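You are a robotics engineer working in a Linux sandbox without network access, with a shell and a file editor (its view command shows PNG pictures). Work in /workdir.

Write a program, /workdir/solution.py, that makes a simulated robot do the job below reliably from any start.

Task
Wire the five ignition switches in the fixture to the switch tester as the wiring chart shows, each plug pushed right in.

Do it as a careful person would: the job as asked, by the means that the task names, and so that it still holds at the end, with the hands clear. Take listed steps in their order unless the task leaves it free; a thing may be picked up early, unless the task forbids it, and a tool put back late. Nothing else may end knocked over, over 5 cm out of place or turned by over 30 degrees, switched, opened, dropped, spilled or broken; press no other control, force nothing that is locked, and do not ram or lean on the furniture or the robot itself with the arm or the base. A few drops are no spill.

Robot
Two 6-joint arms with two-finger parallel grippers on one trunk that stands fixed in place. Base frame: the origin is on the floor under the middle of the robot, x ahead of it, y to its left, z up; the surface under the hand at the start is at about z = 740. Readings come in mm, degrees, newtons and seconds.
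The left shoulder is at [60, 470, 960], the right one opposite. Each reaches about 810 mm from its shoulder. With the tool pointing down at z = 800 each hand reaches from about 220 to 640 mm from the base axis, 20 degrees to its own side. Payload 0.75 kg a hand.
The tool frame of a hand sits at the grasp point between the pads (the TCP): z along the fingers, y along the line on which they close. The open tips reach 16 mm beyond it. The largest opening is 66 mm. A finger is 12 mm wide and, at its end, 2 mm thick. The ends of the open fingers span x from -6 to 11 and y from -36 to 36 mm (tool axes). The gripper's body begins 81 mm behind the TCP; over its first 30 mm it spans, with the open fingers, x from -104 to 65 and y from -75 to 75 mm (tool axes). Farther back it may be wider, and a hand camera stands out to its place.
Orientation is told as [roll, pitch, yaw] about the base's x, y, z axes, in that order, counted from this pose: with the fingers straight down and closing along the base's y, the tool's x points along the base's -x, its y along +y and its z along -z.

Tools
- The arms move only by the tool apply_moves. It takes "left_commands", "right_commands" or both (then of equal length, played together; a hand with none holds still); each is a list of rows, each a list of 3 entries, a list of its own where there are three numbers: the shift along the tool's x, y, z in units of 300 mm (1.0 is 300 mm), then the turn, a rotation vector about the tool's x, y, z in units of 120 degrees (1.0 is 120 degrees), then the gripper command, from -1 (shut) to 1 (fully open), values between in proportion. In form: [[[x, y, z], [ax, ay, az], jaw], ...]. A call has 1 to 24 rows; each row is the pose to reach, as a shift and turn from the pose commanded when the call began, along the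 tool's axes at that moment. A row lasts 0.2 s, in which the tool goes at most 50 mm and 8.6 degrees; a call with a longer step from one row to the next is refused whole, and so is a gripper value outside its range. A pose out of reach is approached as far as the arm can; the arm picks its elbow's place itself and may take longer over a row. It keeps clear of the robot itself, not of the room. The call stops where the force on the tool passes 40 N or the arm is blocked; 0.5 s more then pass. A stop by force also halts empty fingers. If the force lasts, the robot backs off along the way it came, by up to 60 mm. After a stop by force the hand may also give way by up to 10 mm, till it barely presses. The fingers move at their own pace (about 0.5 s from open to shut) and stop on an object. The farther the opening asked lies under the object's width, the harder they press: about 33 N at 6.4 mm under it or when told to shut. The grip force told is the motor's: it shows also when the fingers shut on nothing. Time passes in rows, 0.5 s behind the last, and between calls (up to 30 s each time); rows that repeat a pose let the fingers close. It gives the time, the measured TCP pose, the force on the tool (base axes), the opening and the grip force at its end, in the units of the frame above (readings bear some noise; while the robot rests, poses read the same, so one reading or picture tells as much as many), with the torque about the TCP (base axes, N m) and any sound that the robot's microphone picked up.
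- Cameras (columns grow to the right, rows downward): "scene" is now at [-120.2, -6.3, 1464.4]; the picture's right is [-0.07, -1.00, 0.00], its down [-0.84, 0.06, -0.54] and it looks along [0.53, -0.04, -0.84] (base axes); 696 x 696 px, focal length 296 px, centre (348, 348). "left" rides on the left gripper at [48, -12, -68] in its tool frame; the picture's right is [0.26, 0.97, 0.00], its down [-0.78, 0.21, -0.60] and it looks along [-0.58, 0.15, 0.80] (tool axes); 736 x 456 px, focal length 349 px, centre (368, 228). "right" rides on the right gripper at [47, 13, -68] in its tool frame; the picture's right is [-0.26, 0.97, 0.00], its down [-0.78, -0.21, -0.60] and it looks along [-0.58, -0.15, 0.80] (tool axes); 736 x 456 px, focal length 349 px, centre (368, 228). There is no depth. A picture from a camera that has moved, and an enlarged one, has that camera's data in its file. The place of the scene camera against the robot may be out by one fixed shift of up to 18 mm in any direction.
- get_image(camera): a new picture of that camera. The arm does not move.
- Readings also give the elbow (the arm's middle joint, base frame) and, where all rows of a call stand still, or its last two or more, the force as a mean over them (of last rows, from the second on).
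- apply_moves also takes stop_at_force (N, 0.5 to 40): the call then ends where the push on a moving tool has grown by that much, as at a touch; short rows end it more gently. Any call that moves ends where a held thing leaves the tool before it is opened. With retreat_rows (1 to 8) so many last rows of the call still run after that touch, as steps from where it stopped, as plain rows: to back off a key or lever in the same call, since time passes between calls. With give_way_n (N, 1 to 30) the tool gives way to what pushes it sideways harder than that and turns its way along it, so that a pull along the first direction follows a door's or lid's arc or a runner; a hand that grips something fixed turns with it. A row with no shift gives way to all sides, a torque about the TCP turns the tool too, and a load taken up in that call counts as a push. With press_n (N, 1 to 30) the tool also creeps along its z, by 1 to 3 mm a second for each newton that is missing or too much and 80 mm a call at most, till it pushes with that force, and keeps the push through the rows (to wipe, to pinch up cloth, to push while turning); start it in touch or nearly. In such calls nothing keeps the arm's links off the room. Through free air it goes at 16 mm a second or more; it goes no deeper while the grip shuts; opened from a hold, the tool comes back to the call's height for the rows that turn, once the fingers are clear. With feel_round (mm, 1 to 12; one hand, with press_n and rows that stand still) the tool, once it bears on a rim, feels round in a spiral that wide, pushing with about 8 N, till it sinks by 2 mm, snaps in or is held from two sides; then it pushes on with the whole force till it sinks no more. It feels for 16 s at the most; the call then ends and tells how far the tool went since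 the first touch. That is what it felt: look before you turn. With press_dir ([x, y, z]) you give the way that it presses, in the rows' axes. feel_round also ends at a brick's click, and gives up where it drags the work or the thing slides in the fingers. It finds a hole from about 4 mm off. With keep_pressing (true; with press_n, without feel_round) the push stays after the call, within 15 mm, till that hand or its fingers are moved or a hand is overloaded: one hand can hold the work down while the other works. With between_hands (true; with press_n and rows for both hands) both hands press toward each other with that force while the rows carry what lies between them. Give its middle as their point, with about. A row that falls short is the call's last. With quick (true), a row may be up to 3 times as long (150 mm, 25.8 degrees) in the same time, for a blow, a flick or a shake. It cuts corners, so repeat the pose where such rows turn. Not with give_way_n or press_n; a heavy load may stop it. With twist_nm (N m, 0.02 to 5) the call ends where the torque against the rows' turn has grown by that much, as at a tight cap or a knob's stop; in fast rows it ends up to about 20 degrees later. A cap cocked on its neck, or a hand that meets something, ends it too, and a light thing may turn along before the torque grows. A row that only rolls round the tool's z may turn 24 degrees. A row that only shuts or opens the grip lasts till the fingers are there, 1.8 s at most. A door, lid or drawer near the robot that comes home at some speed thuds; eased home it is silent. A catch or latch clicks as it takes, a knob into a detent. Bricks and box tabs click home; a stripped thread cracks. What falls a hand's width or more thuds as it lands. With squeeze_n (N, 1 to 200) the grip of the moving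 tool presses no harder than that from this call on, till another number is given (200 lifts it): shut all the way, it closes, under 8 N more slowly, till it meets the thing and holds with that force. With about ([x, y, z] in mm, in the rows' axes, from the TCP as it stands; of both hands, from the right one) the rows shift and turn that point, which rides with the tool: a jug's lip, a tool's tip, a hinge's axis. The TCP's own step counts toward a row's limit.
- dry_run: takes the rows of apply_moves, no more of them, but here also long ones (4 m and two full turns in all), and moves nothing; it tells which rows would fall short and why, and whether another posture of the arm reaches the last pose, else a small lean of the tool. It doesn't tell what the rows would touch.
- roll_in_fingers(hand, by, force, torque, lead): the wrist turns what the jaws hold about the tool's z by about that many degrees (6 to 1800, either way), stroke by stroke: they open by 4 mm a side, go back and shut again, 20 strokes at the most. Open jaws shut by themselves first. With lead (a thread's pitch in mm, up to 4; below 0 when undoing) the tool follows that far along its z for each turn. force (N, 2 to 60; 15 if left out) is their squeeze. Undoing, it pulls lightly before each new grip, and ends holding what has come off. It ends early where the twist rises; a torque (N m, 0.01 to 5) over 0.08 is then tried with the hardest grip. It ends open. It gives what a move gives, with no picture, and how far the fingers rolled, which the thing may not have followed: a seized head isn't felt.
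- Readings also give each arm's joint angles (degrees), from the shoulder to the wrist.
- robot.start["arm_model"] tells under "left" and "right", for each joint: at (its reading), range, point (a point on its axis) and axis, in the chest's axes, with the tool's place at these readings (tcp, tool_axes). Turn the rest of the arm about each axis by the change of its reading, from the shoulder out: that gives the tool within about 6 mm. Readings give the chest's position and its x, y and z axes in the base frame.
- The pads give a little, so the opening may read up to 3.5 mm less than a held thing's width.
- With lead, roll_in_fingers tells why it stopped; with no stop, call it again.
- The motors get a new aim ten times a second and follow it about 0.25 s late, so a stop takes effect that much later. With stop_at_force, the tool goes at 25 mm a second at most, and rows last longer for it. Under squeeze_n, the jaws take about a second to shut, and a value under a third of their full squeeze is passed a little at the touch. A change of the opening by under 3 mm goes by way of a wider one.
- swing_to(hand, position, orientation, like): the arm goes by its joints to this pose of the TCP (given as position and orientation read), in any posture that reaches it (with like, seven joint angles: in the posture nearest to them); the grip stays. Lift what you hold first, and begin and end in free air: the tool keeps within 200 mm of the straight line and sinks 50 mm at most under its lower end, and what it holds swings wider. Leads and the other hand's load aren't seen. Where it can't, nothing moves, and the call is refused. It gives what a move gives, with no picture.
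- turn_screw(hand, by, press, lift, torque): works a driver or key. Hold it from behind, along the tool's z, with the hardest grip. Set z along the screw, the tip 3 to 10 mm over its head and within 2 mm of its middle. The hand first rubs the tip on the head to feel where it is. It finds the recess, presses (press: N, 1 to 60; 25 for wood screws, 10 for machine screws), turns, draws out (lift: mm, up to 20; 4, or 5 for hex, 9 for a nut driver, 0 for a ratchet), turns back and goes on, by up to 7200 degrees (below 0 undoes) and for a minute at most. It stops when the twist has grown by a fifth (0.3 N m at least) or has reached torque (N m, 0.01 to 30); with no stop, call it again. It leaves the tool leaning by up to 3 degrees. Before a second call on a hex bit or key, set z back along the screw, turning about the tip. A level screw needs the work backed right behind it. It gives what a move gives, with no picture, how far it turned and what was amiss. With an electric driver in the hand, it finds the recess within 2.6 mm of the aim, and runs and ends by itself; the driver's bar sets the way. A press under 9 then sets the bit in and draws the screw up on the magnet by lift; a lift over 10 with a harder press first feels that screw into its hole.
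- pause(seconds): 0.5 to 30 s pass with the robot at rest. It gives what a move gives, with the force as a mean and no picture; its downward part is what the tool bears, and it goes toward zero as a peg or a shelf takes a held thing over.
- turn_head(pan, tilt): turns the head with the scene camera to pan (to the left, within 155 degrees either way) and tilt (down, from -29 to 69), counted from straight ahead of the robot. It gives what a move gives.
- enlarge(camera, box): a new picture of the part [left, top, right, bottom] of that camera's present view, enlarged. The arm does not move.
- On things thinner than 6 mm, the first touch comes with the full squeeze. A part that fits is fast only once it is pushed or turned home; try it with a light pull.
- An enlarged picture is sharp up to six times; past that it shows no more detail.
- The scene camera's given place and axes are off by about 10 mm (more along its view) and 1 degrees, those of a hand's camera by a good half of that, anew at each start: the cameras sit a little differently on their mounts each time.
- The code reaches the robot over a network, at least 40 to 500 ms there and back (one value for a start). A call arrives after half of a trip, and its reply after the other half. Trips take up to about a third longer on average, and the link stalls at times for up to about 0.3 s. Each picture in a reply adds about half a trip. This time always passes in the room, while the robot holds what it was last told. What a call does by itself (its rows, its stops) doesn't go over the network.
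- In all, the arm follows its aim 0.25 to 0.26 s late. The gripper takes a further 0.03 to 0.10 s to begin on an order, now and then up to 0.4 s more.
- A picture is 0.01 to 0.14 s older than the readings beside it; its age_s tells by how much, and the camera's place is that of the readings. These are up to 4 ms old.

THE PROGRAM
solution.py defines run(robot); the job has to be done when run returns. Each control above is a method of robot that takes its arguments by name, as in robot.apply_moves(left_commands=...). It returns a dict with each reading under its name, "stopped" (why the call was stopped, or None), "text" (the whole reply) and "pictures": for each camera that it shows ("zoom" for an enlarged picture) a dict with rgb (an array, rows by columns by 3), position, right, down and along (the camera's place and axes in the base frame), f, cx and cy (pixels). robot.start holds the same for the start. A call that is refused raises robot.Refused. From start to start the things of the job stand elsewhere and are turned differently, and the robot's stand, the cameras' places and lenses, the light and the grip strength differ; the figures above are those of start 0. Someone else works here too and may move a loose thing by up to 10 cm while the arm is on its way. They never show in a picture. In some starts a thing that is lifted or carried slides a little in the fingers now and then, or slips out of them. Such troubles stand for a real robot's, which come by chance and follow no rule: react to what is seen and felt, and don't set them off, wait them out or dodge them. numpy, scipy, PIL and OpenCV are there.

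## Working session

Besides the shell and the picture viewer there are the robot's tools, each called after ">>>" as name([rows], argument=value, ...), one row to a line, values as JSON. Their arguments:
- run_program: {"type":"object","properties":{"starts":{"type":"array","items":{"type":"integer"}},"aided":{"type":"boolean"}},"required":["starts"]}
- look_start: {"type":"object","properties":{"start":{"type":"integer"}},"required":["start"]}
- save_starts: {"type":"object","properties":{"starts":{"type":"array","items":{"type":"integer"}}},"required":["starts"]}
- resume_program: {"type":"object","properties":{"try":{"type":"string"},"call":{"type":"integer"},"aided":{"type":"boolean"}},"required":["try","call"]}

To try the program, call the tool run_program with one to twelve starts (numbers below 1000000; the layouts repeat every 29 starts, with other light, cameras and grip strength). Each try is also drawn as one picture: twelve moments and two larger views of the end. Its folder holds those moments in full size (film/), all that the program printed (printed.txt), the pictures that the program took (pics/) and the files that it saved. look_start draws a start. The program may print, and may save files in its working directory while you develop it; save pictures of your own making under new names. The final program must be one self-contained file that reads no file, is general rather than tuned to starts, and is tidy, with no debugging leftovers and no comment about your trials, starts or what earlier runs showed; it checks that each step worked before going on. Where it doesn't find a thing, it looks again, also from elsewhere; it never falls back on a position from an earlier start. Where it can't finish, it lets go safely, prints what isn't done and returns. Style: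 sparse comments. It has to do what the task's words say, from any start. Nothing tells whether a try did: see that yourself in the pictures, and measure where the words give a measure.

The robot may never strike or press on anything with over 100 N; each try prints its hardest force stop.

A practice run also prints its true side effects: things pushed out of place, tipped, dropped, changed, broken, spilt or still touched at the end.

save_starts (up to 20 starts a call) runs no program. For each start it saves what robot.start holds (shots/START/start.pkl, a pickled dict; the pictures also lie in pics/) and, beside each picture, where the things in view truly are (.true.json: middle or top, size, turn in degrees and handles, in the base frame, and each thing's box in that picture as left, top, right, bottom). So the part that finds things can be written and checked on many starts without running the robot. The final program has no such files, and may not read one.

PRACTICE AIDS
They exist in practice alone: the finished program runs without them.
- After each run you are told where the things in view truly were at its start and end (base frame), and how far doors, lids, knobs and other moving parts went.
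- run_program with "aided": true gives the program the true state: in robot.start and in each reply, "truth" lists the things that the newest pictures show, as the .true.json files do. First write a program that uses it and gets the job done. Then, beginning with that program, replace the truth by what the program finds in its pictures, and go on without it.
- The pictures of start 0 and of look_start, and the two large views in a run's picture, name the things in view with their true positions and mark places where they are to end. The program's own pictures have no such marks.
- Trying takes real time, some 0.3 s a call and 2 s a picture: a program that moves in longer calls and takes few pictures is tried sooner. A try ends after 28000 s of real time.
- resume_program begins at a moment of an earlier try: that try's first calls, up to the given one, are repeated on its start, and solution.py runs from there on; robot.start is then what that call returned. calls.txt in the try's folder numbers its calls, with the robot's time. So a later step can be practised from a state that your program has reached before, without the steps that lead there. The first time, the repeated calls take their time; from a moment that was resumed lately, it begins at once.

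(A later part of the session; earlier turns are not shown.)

View /workdir/view/h0.png

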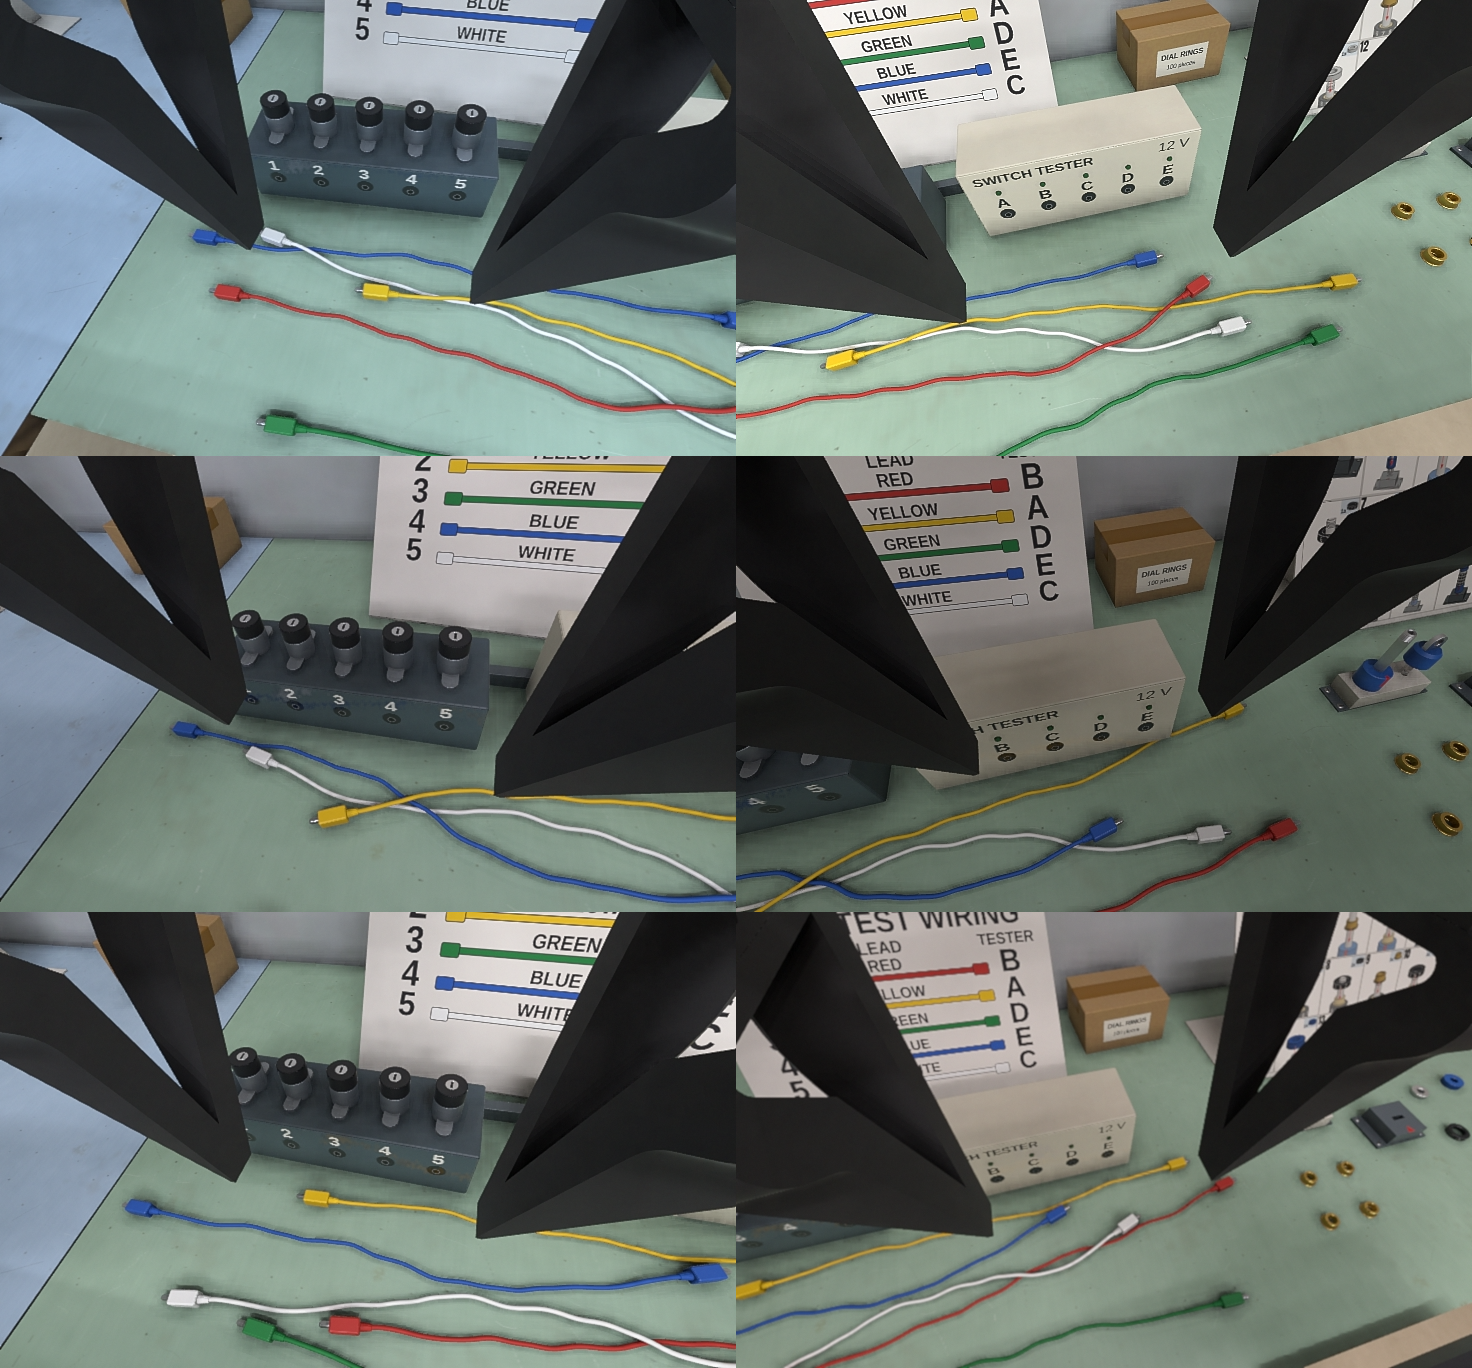

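```bash
cd /workdir; cat > solution.py <<'E'
import numpy as np, time, pickle, cv2
from scipy.spatial.transform import Rotation as Rot
R0=np.diag([-1.,1,-1])
def rot(rpy): return Rot.from_euler('xyz',rpy,degrees=True).as_matrix()@R0
class A:
    def __init__(s,robot):
        s.r=robot; s.last=robot.start
    def pose(s,h): return np.array(s.last[h+'_position']),rot(s.last[h+'_orientation'])
    def go(s,h,p,R,jaw=1,step=30,hold=0,**kw):
        p0,Ra=s.pose(h)
        d=Ra.T@(np.array(p)-p0); w=Rot.from_matrix(Ra.T@R).as_rotvec(degrees=True)
        n=int(max(1,np.ceil(np.linalg.norm(d)/step),np.ceil(np.linalg.norm(w)/8)))
        rows=[[list(d*k/n/300),list(w*k/n/120),jaw] for k in range(1,n+1)]
        rows+= [rows[-1]]*hold
        t=time.time()
        s.last=s.r.apply_moves(**{h+'_commands':rows},**kw)
        p1,R1=s.pose(h)
        print(h,'n',n,'err',np.round(p1-p,1),np.round(Rot.from_matrix(R1@R.T).as_rotvec(degrees=True),1),'F',s.last[h+'_contact_force'],s.last['stopped'],'t',s.last['time'],'pics',list(s.last.get('pictures',{})),'wall',round(time.time()-t,2))
def run(robot):
    a=A(robot)
    print([m for m in dir(robot) if not m.startswith('_')])
    for i in range(3): a.go('right',[430,-130,800],rot([0,-30,0]))
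    print(a.last['text']); print(list(a.last))
    t=time.time(); r=robot.get_image(camera='right'); print(time.time()-t, list(r), r['text'])
    r=robot.enlarge(camera='right',box=[268,128,468,328]); print(r['text'],{k:(v if k!='rgb' else v.shape) for k,v in r['pictures']['zoom'].items()})
    for i in range(3): a.go('right',[510,-130,785],rot([0,-30,0]))
    r=robot.get_image(camera='right')
    r=robot.enlarge(camera='right',box=[308,168,428,288])
    a.go('right',[400,-200,850],rot([0,-30,0]))
    for i in range(3): a.go('right',[394,-202,785],rot([0,-30,-90]))
    r=robot.get_image(camera='right')
    r=robot.enlarge(camera='right',box=[268,28,468,228])
    for i in range(3): a.go('left',[470,190,800],rot([0,-30,0]))
    r=robot.get_image(camera='left')
    r=robot.enlarge(camera='left',box=[268,128,468,328])
    r=robot.get_image(camera='scene')
    r=robot.enlarge(camera='scene',box=[180,140,480,400]);print({k:(v if k!='rgb' else v.shape) for k,v in r['pictures']['zoom'].items()})
    print(r.get('truth'))
E
```

```text
(no output)
```

>>> run_program(starts=[0], aided=true)

```text
start 0: the program ran to its end; ended at 19 s after 23 calls; force stops 0; side effects: none; picture: runs/003_start0/film.png
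truly, at the start (base frame, mm): red lead middle [388.0, 70.0, 743.0]; red plug middle [382.0, 342.0, 746.0], turned -105.0 degrees; red plug middle [394.0, -202.0, 746.0], turned -41.0 degrees; yellow lead middle [468.0, -81.0, 743.0]; yellow plug middle [493.0, 190.0, 746.0], turned -77.0 degrees; yellow plug middle [442.0, -351.0, 746.0], turned -170.0 degrees; green lead middle [287.0, 65.0, 743.0]; green plug middle [315.0, 334.0, 746.0], turned -153.0 degrees; green plug middle [278.0, -206.0, 746.0], turned -82.0 degrees; blue lead middle [322.0, -15.0, 743.0]; blue plug middle [271.0, 250.0, 747.0], turned -74.0 degrees; blue plug middle [354.0, -284.0, 746.0], turned -148.0 degrees; white lead middle [436.0, 42.0, 743.0]; white plug middle [446.0, 313.0, 746.0], turned -146.0 degrees; white plug middle [426.0, -230.0, 746.0], turned -51.0 degrees; switch tester middle [588.0, -130.0, 797.0], turned -90.0 degrees
truly, at the end (base frame, mm): red lead middle [388.0, 70.0, 743.0]; red plug middle [382.0, 342.0, 746.0], turned -105.0 degrees; red plug middle [394.0, -202.0, 746.0], turned -41.0 degrees; yellow lead middle [468.0, -81.0, 743.0]; yellow plug middle [493.0, 190.0, 746.0], turned -77.0 degrees; yellow plug middle [442.0, -351.0, 746.0], turned -170.0 degrees; green lead middle [287.0, 65.0, 743.0]; green plug middle [315.0, 334.0, 746.0], turned -153.0 degrees; green plug middle [278.0, -206.0, 746.0], turned -82.0 degrees; blue lead middle [322.0, -15.0, 743.0]; blue plug middle [271.0, 250.0, 747.0], turned -74.0 degrees; blue plug middle [354.0, -284.0, 746.0], turned -148.0 degrees; white lead middle [436.0, 42.0, 743.0]; white plug middle [446.0, 313.0, 746.0], turned -146.0 degrees; white plug middle [426.0, -230.0, 746.0], turned -51.0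 degrees; switch fixture middle [569.0, 186.0, 797.0], turned -88.0 degrees
9.0, 'age_s': 0.04, 'rgb': (696, 696, 3)}
[{'name': 'red lead', 'centre': [388.0, 70.0, 743.0], 'corners': [[393.0, -181.0, 746.0], [382.0, 321.0, 746.0], [382.0, 321.0, 746.0], [393.0, -181.0, 746.0]], 'top_z': 747.0}, {'name': 'red plug', 'centre': [382.0, 342.0, 746.0], 'size': [13.0, 13.0, 46.0], 'yaw': -105.0, 'tilt': 90, 'foot_top_z': [740.0, 753.0]}, {'name': 'red plug', 'centre': [394.0, -202.0, 746.0], 'size': [13.0, 13.0, 46.0], 'yaw': -41.0, 'tilt': 90, 'foot_top_z': [740.0, 753.0]}, {'name': 'yellow lead', 'centre': [468.0, -81.0, 743.0], 'corners': [[491.0, 169.0, 746.0], [491.0, 169.0, 746.0], [444.0, -331.0, 746.0], [444.0, -331.0, 746.0]], 'top_z': 747.0}, {'name': 'yellow plug', 'centre': [493.0, 190.0, 746.0], 'size': [13.0, 13.0, 46.0], 'yaw': -77.0, 'tilt': 90, 'foot_top_z': [740.0, 753.0]}, {'name': 'yellow plug', 'centre': [442.0, -351.0, 746.0], 'size': [13.0, 13.0, 46.0], 'yaw': -170.0, 'tilt': 90, 'foot_top_z': [740.0, 753.0]}, {'name': 'green lead', 'centre': [287.0, 65.0, 743.0], 'corners': [[315.0, 313.0, 746.0], [315.0, 313.0, 746.0], [278.0, -185.0, 746.0], [278.0, -185.0, 746.0]], 'top_z': 747.0}, {'name': 'green plug', 'centre': [315.0, 334.0, 746.0], 'size': [13.0, 13.0, 46.0], 'yaw': -153.0, 'tilt': 90, 'foot_top_z': [740.0, 753.0]}, {'name': 'green plug', 'centre': [278.0, -206.0, 746.0], 'size': [13.0, 13.0, 46.0], 'yaw': -82.0, 'tilt': 90, 'foot_top_z': [740.0, 753.0]}, {'name': 'blue lead', 'centre': [322.0, -15.0, 743.0], 'corners': [[351.0, -263.0, 746.0], [276.0, 230.0, 748.0], [276.0, 230.0, 748.0], [351.0, -263.0, 746.0]], 'top_z': 748.0}, {'name': 'blue plug', 'centre': [271.0, 250.0, 747.0], 'size': [13.0, 13.0, 46.0], 'yaw': -74.0, 'tilt': 88, 'foot_top_z':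 [740.0, 754.0]}, {'name': 'blue plug', 'centre': [354.0, -284.0, 746.0], 'size': [13.0, 13.0, 46.0], 'yaw': -148.0, 'tilt': 90, 'foot_top_z': [740.0, 753.0]}, {'name': 'white lead', 'centre': [436.0, 42.0, 743.0], 'corners': [[445.0, 292.0, 746.0], [445.0, 292.0, 746.0], [427.0, -209.0, 746.0], [427.0, -209.0, 746.0]], 'top_z': 747.0}, {'name': 'white plug', 'centre': [446.0, 313.0, 746.0], 'size': [13.0, 13.0, 46.0], 'yaw': -146.0, 'tilt': 90, 'foot_top_z': [740.0, 753.0]}, {'name': 'white plug', 'centre': [426.0, -230.0, 746.0], 'size': [13.0, 13.0, 46.0], 'yaw': -51.0, 'tilt': 90, 'foot_top_z': [740.0, 753.0]}, {'name': 'switch fixture', 'centre': [569.0, 186.0, 797.0], 'size': [270.0, 90.0, 113.0], 'yaw': -88.0, 'tilt': 0, 'foot_top_z': [740.0, 853.0]}]
```

```bash
cd /workdir; ls -R runs/003_start0 | head -80; cut -c1-400 runs/003_start0/printed.txt; cat runs/003_start0/calls.txt | cut -c1-200
```

```text
runs/003_start0:
calls.txt
film
film.png
pics
printed.txt
solution.py

runs/003_start0/film:
00_0s.png
01_0s.png
02_5s.png
03_5s.png
04_12s.png
05_12s.png
06_17s.png
07_17s.png
08_18s.png
09_18s.png
10_19s.png
11_19s.png

runs/003_start0/pics:
000_left.json
000_left.png
000_right.json
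000_right.png
000_scene.json
000_scene.png
004_right.json
004_right.png
005_zoom.json
005_zoom.png
010_right.json
010_right.png
011_zoom.json
011_zoom.png
017_right.json
017_right.png
018_zoom.json
018_zoom.png
023_left.json
023_left.png
024_zoom.json
024_zoom.png
025_scene.json
025_scene.png
026_zoom.json
026_zoom.png
['Refused', 'start']
right n 8 err [ 4.  -3.8  3.7] [-0.3  0.3 -0.2] F [-2.5, -3.6, 1.3] None t 2.2 pics [] wall 1.04
right n 1 err [1.7 2.7 1.3] [ 0.4 -0.4  0.2] F [-1.4, -1.2, 3.6] None t 3.0 pics [] wall 0.48
right n 1 err [ 0.6  1.2 -0.1] [ 0.3 -0.3 -0.1] F [1.7, 2.0, 1.3] None t 3.8 pics [] wall 0.88
time: 3.8
left_position: [331.1, 123.5, 1006.8]
left_orientation: [1.0, 0.8, -0.2]
left_contact_force: [-0.1, -0.8, 1.4]
left_moment: [0.01, 0.07, -0.03]
left_finger_gap: 65.6
left_grasp_force: 0.1
left_joint angles: [52.0, 17.1, 0.0, 77.2, 0.0, 87.0, 51.7]
left_elbow: [151.5, 354.7, 1230.3]
right_position: [430.6, -128.8, 799.9]
right_orientation: [0.4, -30.3, -0.3]
right_contact_force: [1.7, 2.0, 1.3]
right_moment: [0.02, 0.04, -0.01]
right_finger_gap: 66.4
right_grasp_force: 0.1
right_joint angles: [51.6, 33.5, 0.0, 99.5, -43.4, 34.9, 85.4]
right_elbow: [192.2, -300.7, 1176.4]
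right joints allow a turn about the tool's z of: [90.0, -260.0]
chest position: [-0.1, -0.2, 960.1]
chest axes: [[1.0, 0.0, 0.0], [0.0, 1.0, 0.0], [0.0, 0.0, 1.0]]
head pan, tilt: [-4.2, 57.6]
['stopped', 'text', 'time', 'left_position', 'left_orientation', 'left_contact_force', 'left_moment', 'left_finger_gap', 'left_grasp_force', 'left_joint angles', 'left_elbow', 'right_position', 'right_orientation', 'right_contact_force', 'right_moment', 'right_finger_gap', 'right_grasp_force', 'right_joint angles', 'right_elbow', "right joints allow a turn about the tool's z of", 'chest position',
1.395838975906372 ['stopped', 'text', 'taken', 'truth', 'pictures'] taken
2.28 times; it has an f, cx and cy of its own {'position': array([ 355.4, -116.4,  835.4]), 'right': array([0.2237, 0.9655, 0.134 ]), 'down': array([ 0.3676, -0.2108,  0.9058]), 'along': array([ 0.9027, -0.1534, -0.402 ]), 'f': 795.1, 'cx': 368.0, 'cy': 228.0, 'age_s': 0.038, 'rgb': (456, 736, 3)}
right n 3 err [-6.1 -1.3 -1.8] [-0.5  0.3  0.2] F [-5.7, -5.5, 1.9] None t 5.3 pics [] wall 0.96
right n 1 err [-0.9  2.4 -0.9] [0.1 0.2 0.2] F [-5.9, -5.2, 3.2] None t 6.1 pics [] wall 1.03
right n 1 err [-0.4  2.  -1.1] [0.1 0.3 0. ] F [-3.0, -3.5, 3.0] None t 6.9 pics [] wall 0.64
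right n 5 err [ 2.3 -1.5 -7. ] [-0.3 -0.1 -0.4] F [4.3, 4.4, -2.8] None t 8.8 pics [] wall 1.49
right n 12 err [-2.7  1.1  7. ] [ 0.2 -0.4  0.5] F [-5.4, -5.1, 2.0] None t 12.0 pics [] wall 2.9
right n 1 err [0.7 0.  0.2] [-0.1 -0.1 -0. ] F [-5.1, -5.5, 2.2] None t 12.8 pics [] wall 1.26
right n 1 err [ 0.1  0.7 -0.1] [ 0.1 -0.  -0.1] F [-1.2, 0.4, 2.1] None t 13.6 pics [] wall 0.62
left n 9 err [ 0.8 -3.8  5.4] [-0.7 -0.3 -0.2] F [1.6, -1.1, 1.4] None t 16.4 pics [] wall 2.07
left n 1 err [-0.4 -1.2  1.2] [-0.1 -0.1 -0.1] F [1.2, -1.5, 2.7] None t 17.2 pics [] wall 0.76
left n 1 err [-0.5 -0.5  0.2] [-0.  -0.1 -0.1] F [0.1, -1.4, 3.3] None t 18.0 pics [] wall 1.19
{'position': array([-120.2,   -6.3, 1464.4]), 'right': array([-0.0725, -0.9974,  0.    ]), 'down': array([-0.8422,  0.0612, -0.5356]), 'along': array([ 0.5342, -0.0388, -0.8444]), 'f': 686.9, 'cx': 389.8, 'cy': 529.0, 'age_s': 0.04, 'rgb': (696, 696, 3)}
[{'name': 'red lead', 'centre': [388.0, 70.0, 743.0], 'corners': [[393.0, -181.0, 746.0], [382.0, 321.0, 746.0], [382.0, 321.0, 746.0], [393.0, -181.0, 746.0]], 'top_z': 747.0}, {'name': 'red plug', 'centre': [382.0, 342.0, 746.0], 'size': [13.0, 13.0, 46.0], 'yaw': -105.0, 'tilt': 90, 'foot_top_z': [740.0, 753.0]}, {'name': 'red plug', 'centre': [394.0, -202.0, 746.0], 'size': [13.0, 13.0, 46.0],
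1 2.2 s apply_moves
2 3.0 s apply_moves
3 3.8 s apply_moves
4 3.9 s get_image
5 4.1 s enlarge
6 5.3 s apply_moves
7 6.1 s apply_moves
8 6.9 s apply_moves
9 7.0 s get_image
10 7.1 s enlarge
11 8.8 s apply_moves
12 12.0 s apply_moves
13 12.8 s apply_moves
14 13.6 s apply_moves
15 13.6 s get_image
16 13.8 s enlarge
17 16.4 s apply_moves
18 17.2 s apply_moves
19 18.0 s apply_moves
20 18.1 s get_image
21 18.2 s enlarge
22 18.4 s get_image
23 18.6 s enlarge
```

```bash
cd /workdir; cat > dev/mont.py <<'E'
import sys,cv2,numpy as np,os
# usage: mont.py out cols scale files...
out,cols,sc=sys.argv[1],int(sys.argv[2]),float(sys.argv[3])
ims=[]
for f in sys.argv[4:]:
    im=cv2.imread(f)
    if im.shape[:2]==(456,736) and not f.endswith('_u.png') and not f.endswith('.jpg'): im=im[::-1,::-1].copy()
    im=cv2.resize(im,None,fx=sc,fy=sc,interpolation=cv2.INTER_AREA if sc<1 else cv2.INTER_CUBIC)
    cv2.putText(im,os.path.basename(f)[:-4],(4,14),0,0.5,(255,0,255),1)
    ims.append(im)
H=max(i.shape[0] for i in ims);W=max(i.shape[1] for i in ims)
rows=(len(ims)+cols-1)//cols
M=np.zeros((rows*H,cols*W,3),np.uint8)
for k,i in enumerate(ims): M[k//cols*H:k//cols*H+i.shape[0],k%cols*W:k%cols*W+i.shape[1]]=i
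cv2.imwrite(out,M)
E
cd runs/003_start0/pics; python3 /workdir/dev/mont.py /workdir/view/a.png 2 1 004_right.png 005_zoom.png 010_right.png 011_zoom.png 017_right.png 018_zoom.png 023_left.png 024_zoom.png
```

```text
(no output)
```

View /workdir/view/a.png

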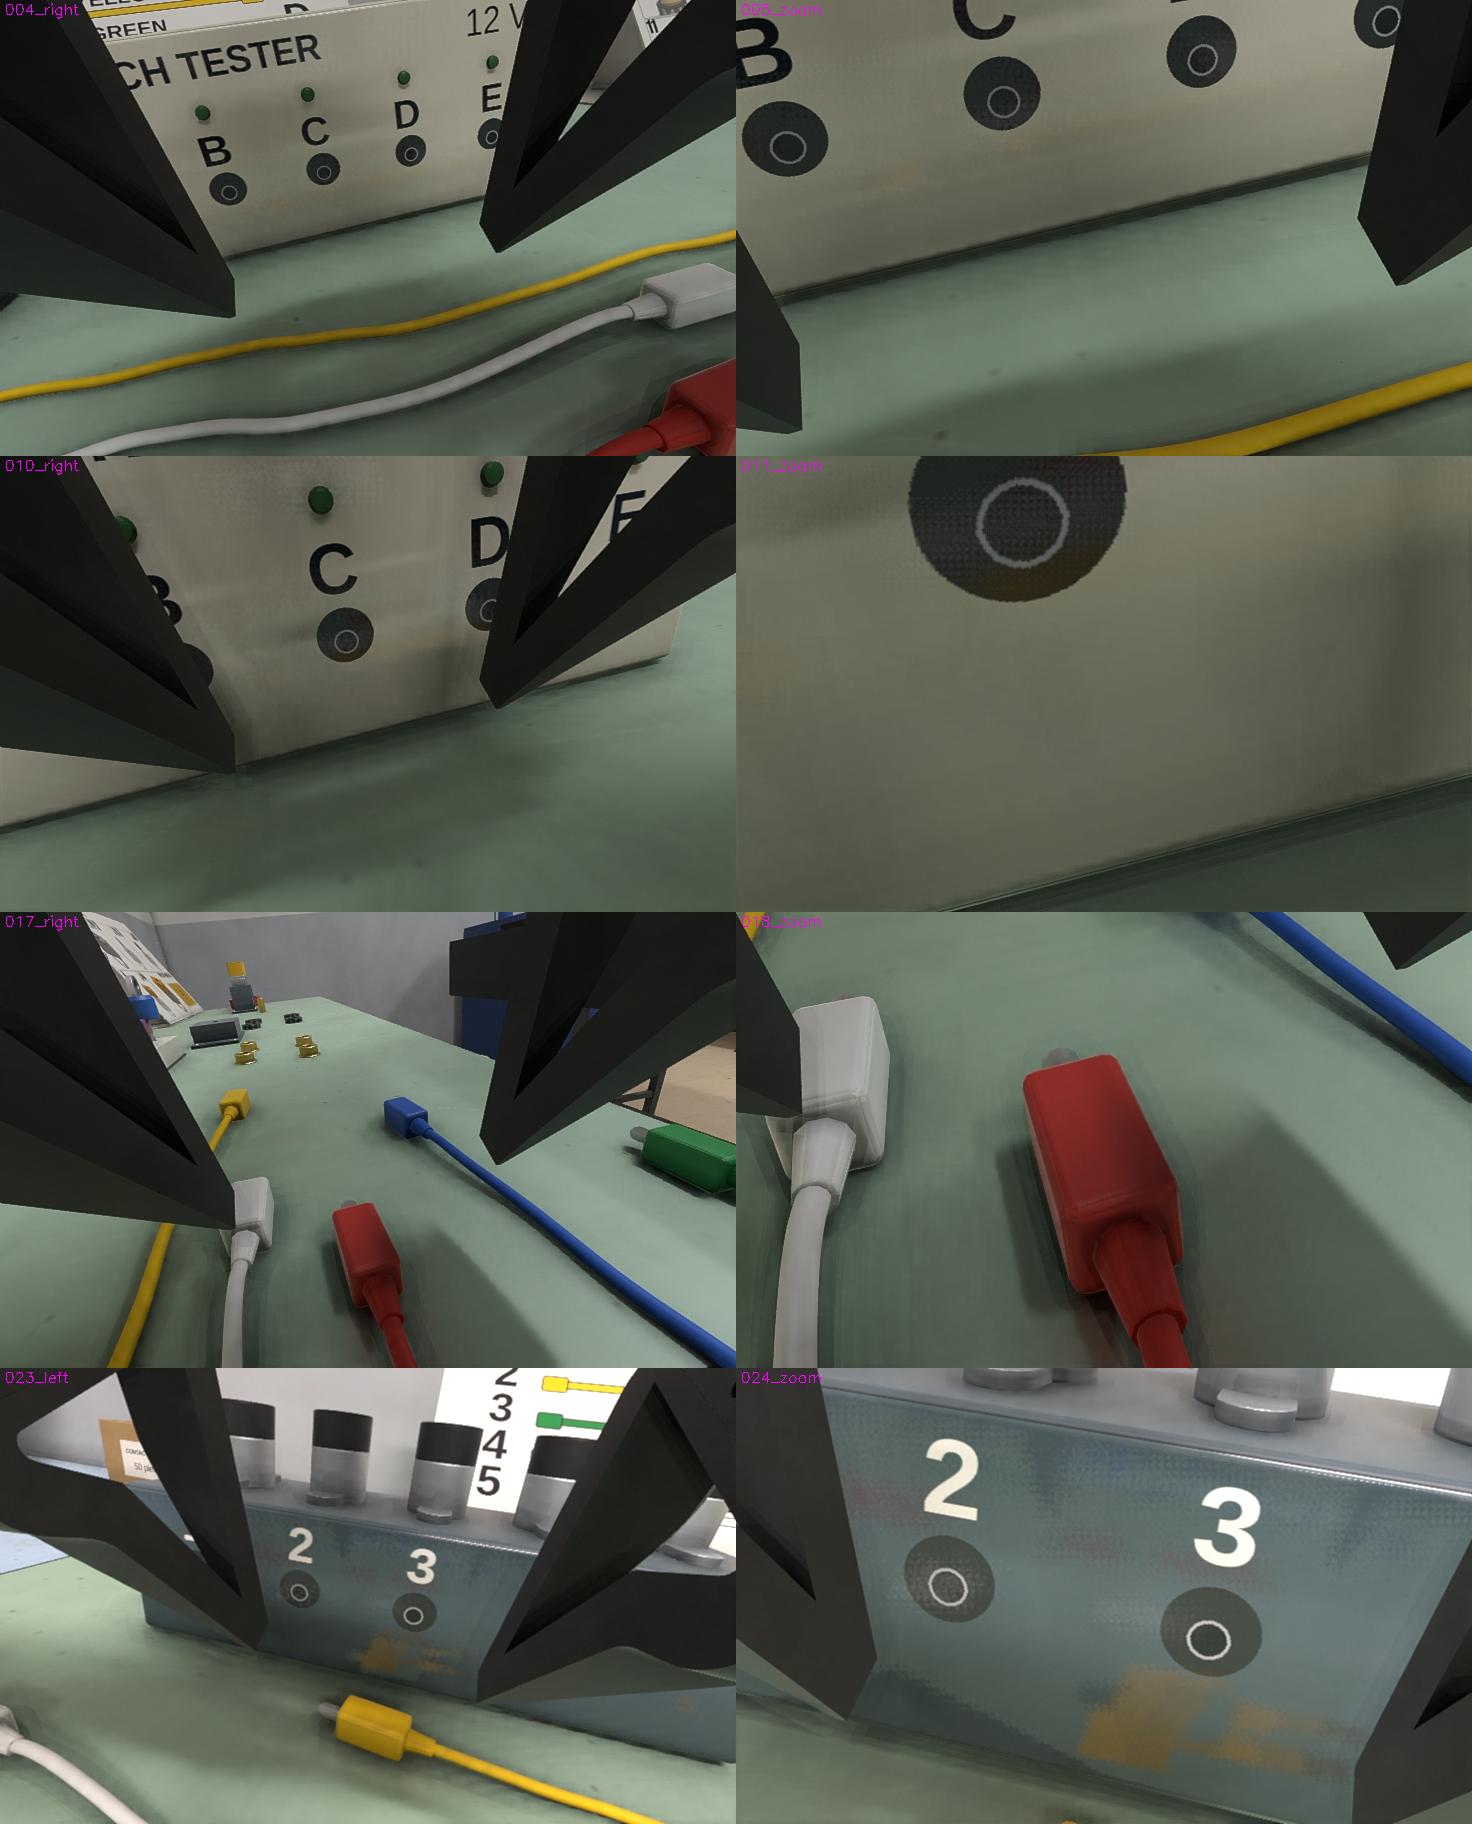

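```bash
cd /workdir; cat > dev/kin.py <<'E'
import numpy as np
from scipy.spatial.transform import Rotation as Rot
R0=np.diag([-1.,1,-1])
def rot(rpy): return Rot.from_euler('xyz',rpy,degrees=True).as_matrix()@R0
def expm(w): return Rot.from_rotvec(w).as_matrix()
def logm(R): return Rot.from_matrix(R).as_rotvec()
J6=[0,1,3,4,5,6]
class Kin:
    def __init__(s,start,h):
        m=start['arm_model'][h]
        c=np.array([0,0,960.])
        s.q0=np.radians(np.array(m['at'])[J6]); s.ax=np.array(m['axis'])[J6]; s.ax/=np.linalg.norm(s.ax,axis=1)[:,None]
        s.pt=np.array(m['point'])[J6]+c; s.p0=np.array(m['tcp'])+c
        s.R0=Rot.from_matrix(np.array(m['tool_axes']).T).as_matrix(); s.lim=np.radians(np.array(m['range'])[J6])
    def fk(s,q):
        R=np.eye(3);t=np.zeros(3);A=[];P=[]
        for a,p,d in zip(s.ax,s.pt,q-s.q0):
            A.append(R@a);P.append(R@p+t)
            E=expm(a*d); t=t+R@(p-E@p); R=R@E
        p=R@s.p0+t; A=np.array(A);P=np.array(P)
        return p,R@s.R0,np.vstack([np.cross(A,p-P).T,A.T])
    def ik(s,p,R,q,n=30):
        q=q.copy()
        for i in range(n):
            a,B,J=s.fk(q); e=np.r_[p-a,200*logm(R@B.T)]
            if np.abs(e).max()<1e-3: break
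            J=J*np.array([1,1,1,200,200,200])[:,None]
            d=np.linalg.solve(J.T@J+1*np.eye(6),J.T@e); q+=d*min(1,0.3/np.abs(d).max())
        return q
E
cat > solution.py <<'E'
import sys; sys.path.insert(0,'/workdir/dev')
import numpy as np, time, pickle, cv2
from kin import *
LOG=[]
class A:
    def __init__(s,robot):
        s.r=robot; s.last=robot.start
        s.cmd={h:s.pose(h) for h in ('left','right')}
        s.k={h:Kin(robot.start,h) for h in ('left','right')}
    def pose(s,h): return np.array(s.last[h+'_position']),rot(s.last[h+'_orientation'])
    def q(s,h): return np.radians(np.array(s.last[h+'_joint angles'])[J6])
    def go(s,h,p,R,jaw=1,step=30,hold=0,**kw):
        p0,Ra=s.cmd[h]; p=np.array(p,float)
        d=Ra.T@(p-p0); w=Rot.from_matrix(Ra.T@R).as_rotvec(degrees=True)
        n=int(max(1,np.ceil(np.linalg.norm(d)/step),np.ceil(np.linalg.norm(w)/8)))
        rows=[[list(d*k/n/300),list(w*k/n/120),jaw] for k in range(1,n+1)]
        rows+= [rows[-1]]*hold
        s.last=s.r.apply_moves(**{h+'_commands':rows},**kw)
        s.cmd[h]=(p,R)
        p1,R1=s.pose(h)
        LOG.append((h,p,R,{k:v for k,v in s.last.items() if k not in('truth','pictures')}))
        print(h,'n',n,'err',np.round(p1-p,1),np.round(Rot.from_matrix(R1@R.T).as_rotvec(degrees=True),1),'F',s.last[h+'_contact_force'],s.last['stopped'],'t',s.last['time'])
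def run(robot):
    a=A(robot)
    a.go('left',[250,430,1000],rot([0,0,0]))
    a.go('right',[250,-430,1000],rot([0,0,0]))
    robot.get_image(camera='scene')
    for b in ([205,220,321,336],[312,210,428,326],[235,135,395,295],[180,280,296,396],[370,270,486,386]):
        robot.enlarge(camera='scene',box=b)
    h='right'
    a.go(h,[450,-130,830],rot([0,-25,0]))
    robot.get_image(camera=h)
    a.go(h,[450,-130,830],rot([0,-25,0]),jaw=-0.6,hold=3)
    robot.get_image(camera=h)
    a.go(h,[450,-130,830],rot([0,-25,0]),jaw=-1,hold=3)
    robot.get_image(camera=h)
    a.go(h,[470,-130,810],rot([0,-25,0]),jaw=1,hold=3)
    robot.get_image(camera=h)
    k=a.k[h]; p,R=a.cmd[h]; q=k.ik(p,R,a.q(h))
    for sgn in [1,1,1,1,1,1,-1,-1,-1,-1,-1,-1,-1,-1,-1,-1,1,1,1,1,1,1,1,1]:
        q=q+sgn*np.radians([0.2,0.2,0.2,0.4,0.4,0.4])
        p,R,_=k.fk(q); a.go(h,p,R,hold=1)
        if len(LOG)%2==0: robot.get_image(camera=h)
    pickle.dump((robot.start['arm_model'],LOG),open('log.pkl','wb'))
E
```

```text
(no output)
```

>>> run_program(starts=[0])

```text
start 0: the program ran to its end; ended at 41 s after 52 calls; force stops 0; side effects: none; picture: runs/004_start0/film.png
truly, at the start (base frame, mm): red lead middle [388.0, 70.0, 743.0]; red plug middle [382.0, 342.0, 746.0], turned -105.0 degrees; red plug middle [394.0, -202.0, 746.0], turned -41.0 degrees; yellow lead middle [468.0, -81.0, 743.0]; yellow plug middle [493.0, 190.0, 746.0], turned -77.0 degrees; yellow plug middle [442.0, -351.0, 746.0], turned -170.0 degrees; green lead middle [287.0, 65.0, 743.0]; green plug middle [315.0, 334.0, 746.0], turned -153.0 degrees; green plug middle [278.0, -206.0, 746.0], turned -82.0 degrees; blue lead middle [322.0, -15.0, 743.0]; blue plug middle [271.0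, 250.0, 747.0], turned -74.0 degrees; blue plug middle [354.0, -284.0, 746.0], turned -148.0 degrees; white lead middle [436.0, 42.0, 743.0]; white plug middle [446.0, 313.0, 746.0], turned -146.0 degrees; white plug middle [426.0, -230.0, 746.0], turned -51.0 degrees; switch tester middle [588.0, -130.0, 797.0], turned -90.0 degrees
truly, at the end (base frame, mm): red lead middle [388.0, 70.0, 743.0]; red plug middle [382.0, 342.0, 746.0], turned -105.0 degrees; red plug middle [394.0, -202.0, 746.0], turned -41.0 degrees; yellow lead middle [468.0, -81.0, 743.0]; yellow plug middle [493.0, 190.0, 746.0], turned -77.0 degrees; yellow plug middle [442.0, -351.0, 746.0], turned -170.0 degrees; green lead middle [287.0, 65.0, 743.0]; green plug middle [315.0, 334.0, 746.0], turned -153.0 degrees; green plug middle [278.0, -206.0, 746.0], turned -82.0 degrees; blue lead middle [322.0, -15.0, 743.0]; blue plug middle [271.0, 250.0, 747.0], turned -74.0 degrees; blue plug middle [354.0, -284.0, 746.0], turned -148.0 degrees; white lead middle [436.0, 42.0, 743.0]; white plug middle [446.0, 313.0, 746.0], turned -146.0 degrees; white plug middle [426.0, -230.0, 746.0], turned -51.0 degrees; switch tester middle [588.0, -130.0, 797.0], turned -90.0 degrees
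left n 11 err [ 2.5 -2.   0.7] [-0.7 -0.2  0.1] F [5.1, -2.1, 1.6] None t 2.8
right n 9 err [ 0.   0.2 -1.2] [ 0.5 -0.2  0. ] F [3.5, 1.4, 1.4] None t 5.3
right n 14 err [-2.3 -2.9  1.3] [-0.3  0.4 -0. ] F [-3.6, -6.0, 0.9] None t 9.7
right n 1 err [-1.  -2.4  1.4] [-0.2  0.3 -0.1] F [-2.6, -4.3, 1.7] None t 11.5
right n 1 err [-0.7 -2.3  1.5] [-0.2  0.2 -0.2] F [-3.2, -4.7, 0.9] None t 13.2
right n 1 err [-3.9  0.7  0.6] [-0.2  0.2 -0.3] F [-5.3, -4.0, 2.4] None t 14.7
right n 1 err [-0.6  2.3  2.9] [ 0.2 -0.4  0.1] F [-1.3, -1.3, 1.9] None t 15.9
right n 1 err [1.2 1.1 4.8] [ 0.3 -0.3  0.1] F [-2.6, -1.9, 1.9] None t 16.9
right n 1 err [3.5 1.1 5.4] [ 0.5 -0.6  0.1] F [1.4, 0.3, 0.9] None t 18.0
right n 1 err [1.9 0.9 4.7] [ 0.5 -0.4 -0.2] F [0.8, 1.3, 2.2] None t 19.0
right n 1 err [3.8 0.7 5.6] [ 0.5 -0.5 -0. ] F [0.5, 0.0, 3.0] None t 20.2
right n 1 err [2.2 1.6 5.6] [ 0.6 -0.5 -0.2] F [0.2, 1.5, 1.5] None t 21.2
right n 1 err [-1.6  0.7  2.3] [ 0.   0.2 -0.2] F [-2.1, -2.0, 0.8] None t 22.3
right n 1 err [-0.6  2.5  1.6] [ 0.3 -0.1 -0.1] F [0.6, 1.0, 0.7] None t 23.3
right n 1 err [-1.7 -0.  -1.3] [-0.2  0.4 -0.1] F [-3.3, -3.3, 0.6] None t 24.5
right n 1 err [-2.9  0.2 -3.2] [-0.5  0.5  0.1] F [-1.9, -0.9, 0.4] None t 25.5
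right n 1 err [-2.9  0.4 -5.2] [-0.2  0.5 -0.2] F [-2.0, -1.1, -0.7] None t 26.7
right n 1 err [-3.  -0.4 -6.5] [-0.5  0.7 -0.3] F [-2.4, -2.2, -1.4] None t 27.7
right n 1 err [-2.1 -0.2 -7.8] [-0.4  0.9 -0.2] F [2.0, 3.6, -2.4] None t 28.8
right n 1 err [ -3.5  -0.5 -10.7] [-0.5  1.  -0. ] F [1.6, 2.9, -3.5] None t 29.8
right n 1 err [ -4.3  -1.  -12.4] [-0.8  1.   0.1] F [0.2, 0.9, -3.8] None t 30.9
right n 1 err [ -5.4  -1.2 -13.7] [-1.2  1.3  0. ] F [0.6, 1.1, -3.7] None t 31.9
right n 1 err [-1.6 -0.5 -9.7] [-0.8  0.6  0.4] F [2.5, 4.5, -3.9] None t 33.1
right n 1 err [ 0.8 -1.  -6.5] [-0.6  0.3  0.2] F [2.4, 1.8, -2.1] None t 34.1
right n 1 err [ 2.  -1.3 -4.6] [-0.2  0.2  0.2] F [5.2, 2.8, -2.4] None t 35.3
right n 1 err [ 3.1 -0.6 -1.8] [-0.2 -0.1  0.2] F [3.5, 3.2, -1.1] None t 36.3
right n 1 err [ 3.7 -1.2 -0.3] [-0.1 -0.3  0.1] F [2.1, 1.8, 0.2] None t 37.4
right n 1 err [ 3.4 -1.1  0.8] [ 0.1 -0.1  0. ] F [3.3, 1.9, -0.8] None t 38.4
right n 1 err [ 3.9 -0.8  3.3] [ 0.2 -0.2 -0.1] F [1.3, 1.0, 0.5] None t 39.5
right n 1 err [ 4.5 -0.3  5.2] [ 0.3 -0.5 -0. ] F [1.0, -0.8, 2.1] None t 40.5
```

```bash
cd /workdir; ls runs/004_start0 runs/004_start0/pics | grep -v json | tr '\n' ' '; python3 - <<'E'
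import sys; sys.path.insert(0,'dev')
from kin import *
import pickle,glob
am,LOG=pickle.load(open(glob.glob('runs/004_start0/**/log.pkl',recursive=True)[0],'rb'))
np.set_printoptions(precision=2,suppress=True,linewidth=200)
for h,p,R,r in LOG:
    k=Kin({'arm_model':am},h)
    qr=np.radians(np.array(r[h+'_joint angles'])[J6])
    pm,Rm=np.array(r[h+'_position']),rot(r[h+'_orientation'])
    qm=k.ik(pm,Rm,qr); qc=k.ik(p,R,qr)
    a,B,J=k.fk(qr)
    w=np.r_[r[h+'_contact_force'],np.array(r[h+'_moment'])*1000]
    print(np.round(a-pm,1),'qm',np.degrees(qm),'c-m',np.degrees(qc-qm),'tau',J.T@w/1000)
E
cd runs/004_start0/pics;  python3 /workdir/dev/mont.py /workdir/view/a.png 3 0.9 003_scene.png 00[4-8]_zoom.png
```

```text
runs/004_start0: calls.txt film film.png log.pkl pics printed.txt solution.py  runs/004_start0/pics: 000_left.png 000_right.png 000_scene.png 004_scene.png 005_zoom.png 006_zoom.png 007_zoom.png 008_zoom.png 009_zoom.png 011_right.png 014_right.png 016_right.png 018_right.png 022_right.png 025_right.png 028_right.png 032_right.png 035_right.png 039_right.png 042_right.png 045_right.png 049_right.png 052_right.png 056_right.png 059_right.png [ 0.2 -0.   0.2] qm [ 11.65 -30.33 129.65   0.66  80.39  11.59] c-m [ 0.23 -0.33  0.35 -0.65  0.32  0.24] tau [ 0.11 -0.19 -1.92  0.19 -1.18  0.08]
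[-0.   0.2  0.1] qm [ 11.47 -30.85 130.35   0.46  80.24  11.35] c-m [ 0.41  0.17 -0.34 -0.46  0.47  0.48] tau [ 0.07 -0.24 -1.46  0.11 -0.86  0.05]
[ 0.2 -0.2  0.1] qm [ 47.96  31.73  92.99 -27.81  41.93  66.61] c-m [ 0.07  0.54 -0.57 -0.4  -0.35  0.45] tau [-1.08  0.39  2.12  0.08  1.27  0.  ]
[ 0.2  0.1 -0. ] qm [ 47.9   31.87  92.74 -27.84  41.9   66.62] c-m [ 0.14  0.4  -0.31 -0.38 -0.32  0.43] tau [-0.72 -0.25  1.21 -0.01  0.86 -0.05]
[ 0.1 -0.1 -0. ] qm [ 47.92  31.9   92.69 -28.    41.93  66.85] c-m [ 0.12  0.37 -0.27 -0.22 -0.35  0.21] tau [-0.73  0.23  1.68  0.1   1.01  0.01]
[-0.2  0.3  0.3] qm [ 46.66  36.32  89.23 -28.22  40.63  66.26] c-m [-0.43  0.26 -0.29  0.03 -0.48 -0.6 ] tau [ 0.01 -0.18  1.71  0.38  1.19  0.14]
[-0.3 -0.1 -0.4] qm [ 46.7   36.48  89.18 -28.08  40.49  66.4 ] c-m [-0.27  0.31 -0.04  0.28  0.06 -0.34] tau [-0.1  -0.64  0.17 -0.03  0.36 -0.02]
[-0.4  0.6 -0.6] qm [ 46.62  36.51  89.23 -27.37  41.04  66.28] c-m [ 0.    0.47  0.11 -0.03 -0.08  0.18] tau [ 0.2  -0.58  0.51  0.02  0.4  -0.06]
[-0.4  0.2 -0.4] qm [ 46.64  36.77  89.27 -27.15  41.22  66.67] c-m [0.18 0.42 0.27 0.15 0.13 0.19] tau [-0.27 -0.64 -0.67 -0.25 -0.2  -0.09]
[ 0.2 -0.5 -0.6] qm [ 46.92  36.9   89.66 -26.53  41.68  67.35] c-m [ 0.11  0.48  0.08 -0.07  0.08 -0.09] tau [ 0.19 -1.35 -1.15 -0.14 -0.29  0.03]
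[0.  0.1 0.5] qm [ 46.97  37.15  89.6  -26.21  42.16  67.39] c-m [ 0.26  0.44  0.34  0.01 -0.01  0.27] tau [-0.14 -1.7  -1.08 -0.18 -0.23  0.01]
[0.2 0.4 0.3] qm [ 47.36  37.26  89.92 -25.77  42.6   68.2 ] c-m [ 0.06  0.52  0.22 -0.03 -0.05 -0.14] tau [ 0.54 -1.08 -0.98 -0.04 -0.42  0.01]
[0.2 0.4 0.4] qm [ 47.38  37.29  89.9  -25.82  42.64  67.6 ] c-m [-0.15  0.29  0.04 -0.38 -0.49  0.06] tau [-0.19  0.06  0.83  0.21  0.54  0.12]
[0.5 0.3 0.5] qm [ 47.25  37.32  89.5  -26.44  41.89  67.47] c-m [-0.22  0.07  0.24 -0.16 -0.14 -0.21] tau [ 0.05 -0.45 -0.52  0.05 -0.11  0.1 ]
[-0.1  0.5  0.5] qm [ 46.92  37.31  89.47 -26.63  41.69  66.75] c-m [-0.09 -0.13  0.07 -0.37 -0.34  0.11] tau [-0.26  0.41  1.49  0.26  0.82  0.09]
[ 0.1 -0.1  0.2] qm [ 46.91  37.34  89.27 -27.25  41.41  66.43] c-m [-0.28 -0.35  0.07 -0.14 -0.46  0.03] tau [ 0.24  0.24  0.73  0.16  0.43 -0.  ]
[0.1 0.8 0.5] qm [ 46.64  37.3   89.19 -27.59  40.58  66.32] c-m [-0.22 -0.52 -0.05 -0.21 -0.03 -0.26] tau [0.12 0.73 1.01 0.3  0.42 0.12]
[ 0.4 -0.   0.3] qm [ 46.44  37.31  88.83 -27.99  40.52  65.87] c-m [-0.21 -0.72  0.11 -0.21 -0.37 -0.22] tau [-0.19  1.24  1.58  0.37  0.63  0.13]
[-0.1  0.1  0.1] qm [ 46.08  37.34  88.41 -28.03  40.    65.11] c-m [-0.06 -0.96  0.33 -0.57 -0.25  0.15] tau [ 0.67  0.71 -0.65  0.21 -0.64  0.12]
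[-0.2  0.1  0.1] qm [ 45.97  37.28  88.57 -28.65  39.26  64.88] c-m [-0.14 -1.1  -0.03 -0.35  0.09 -0.02] tau [ 0.5   1.42 -0.03  0.26 -0.43  0.13]
[ 0.4 -0.2  0.4] qm [ 45.84  37.21  88.48 -29.24  38.91  64.54] c-m [-0.22 -1.23 -0.14 -0.16  0.04 -0.08] tau [ 0.27  1.85  0.82  0.29 -0.1   0.08]
[-0.1 -0.7 -0.5] qm [ 45.74  37.17  88.15 -29.52  38.96  64.03] c-m [-0.32 -1.39 -0.02 -0.28 -0.4   0.03] tau [0.19 1.94 0.85 0.25 0.03 0.03]
[ 0.  -0.3  0.1] qm [ 45.71  37.14  88.13 -29.43  38.94  64.18] c-m [-0.09 -1.15  0.21  0.03  0.01  0.28] tau [ 1.12  1.41 -0.49  0.12 -0.84 -0.1 ]
[ 0.1 -0.4 -0.1] qm [ 45.73  37.09  88.21 -29.23  39.33  64.68] c-m [ 0.09 -0.9   0.33  0.23  0.03  0.18] tau [ 0.05  0.65 -0.44 -0.16 -0.49 -0.1 ]
[ 0.2  0.  -0.2] qm [ 45.73  37.05  88.47 -28.57  39.48  64.86] c-m [ 0.3  -0.67  0.27 -0.03  0.27  0.4 ] tau [-0.55  0.39 -1.31 -0.34 -0.85 -0.05]
[-0.1  0.5 -0. ] qm [ 45.95  37.06  88.47 -28.32  40.06  65.24] c-m [ 0.27 -0.48  0.47  0.12  0.09  0.42] tau [ 0.29 -0.17 -1.38 -0.27 -0.89 -0.15]
[-0.2 -0.3 -0.5] qm [ 46.1   37.06  88.77 -28.11  40.47  65.84] c-m [ 0.33 -0.28  0.37  0.31  0.08  0.22] tau [ 0.17 -0.6  -1.11 -0.29 -0.58 -0.13]
[-0.  -0.5 -0.6] qm [ 46.24  37.06  89.04 -27.32  40.84  66.  ] c-m [ 0.38 -0.08  0.3  -0.08  0.11  0.46] tau [-0.25 -0.15 -1.07 -0.31 -0.59 -0.1 ]
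[-0.3  0.4 -0.4] qm [ 46.43  37.04  89.1  -26.81  41.52  66.34] c-m [ 0.4   0.14  0.44 -0.19 -0.17  0.52] tau [ 0.   -0.47 -0.69 -0.17 -0.26 -0.06]
[-0.4 -0.1 -0.6] qm [ 46.67  37.04  89.3  -26.62  41.91  66.84] c-m [ 0.36  0.34  0.43  0.02 -0.16  0.42] tau [-0.51 -1.17 -0.71 -0.36 -0.1  -0.13][ WARN:0@0.022] global loadsave.cpp:275 findDecoder imread_('003_scene.png'): can't open/read file: check file path/integrity
Traceback (most recent call last):
  File "/workdir/dev/mont.py", line 7, in <module>
    if im.shape[:2]==(456,736) and not f.endswith('_u.png') and not f.endswith('.jpg'): im=im[::-1,::-1].copy()
       ^^^^^^^^
AttributeError: 'NoneType' object has no attribute 'shape'
```

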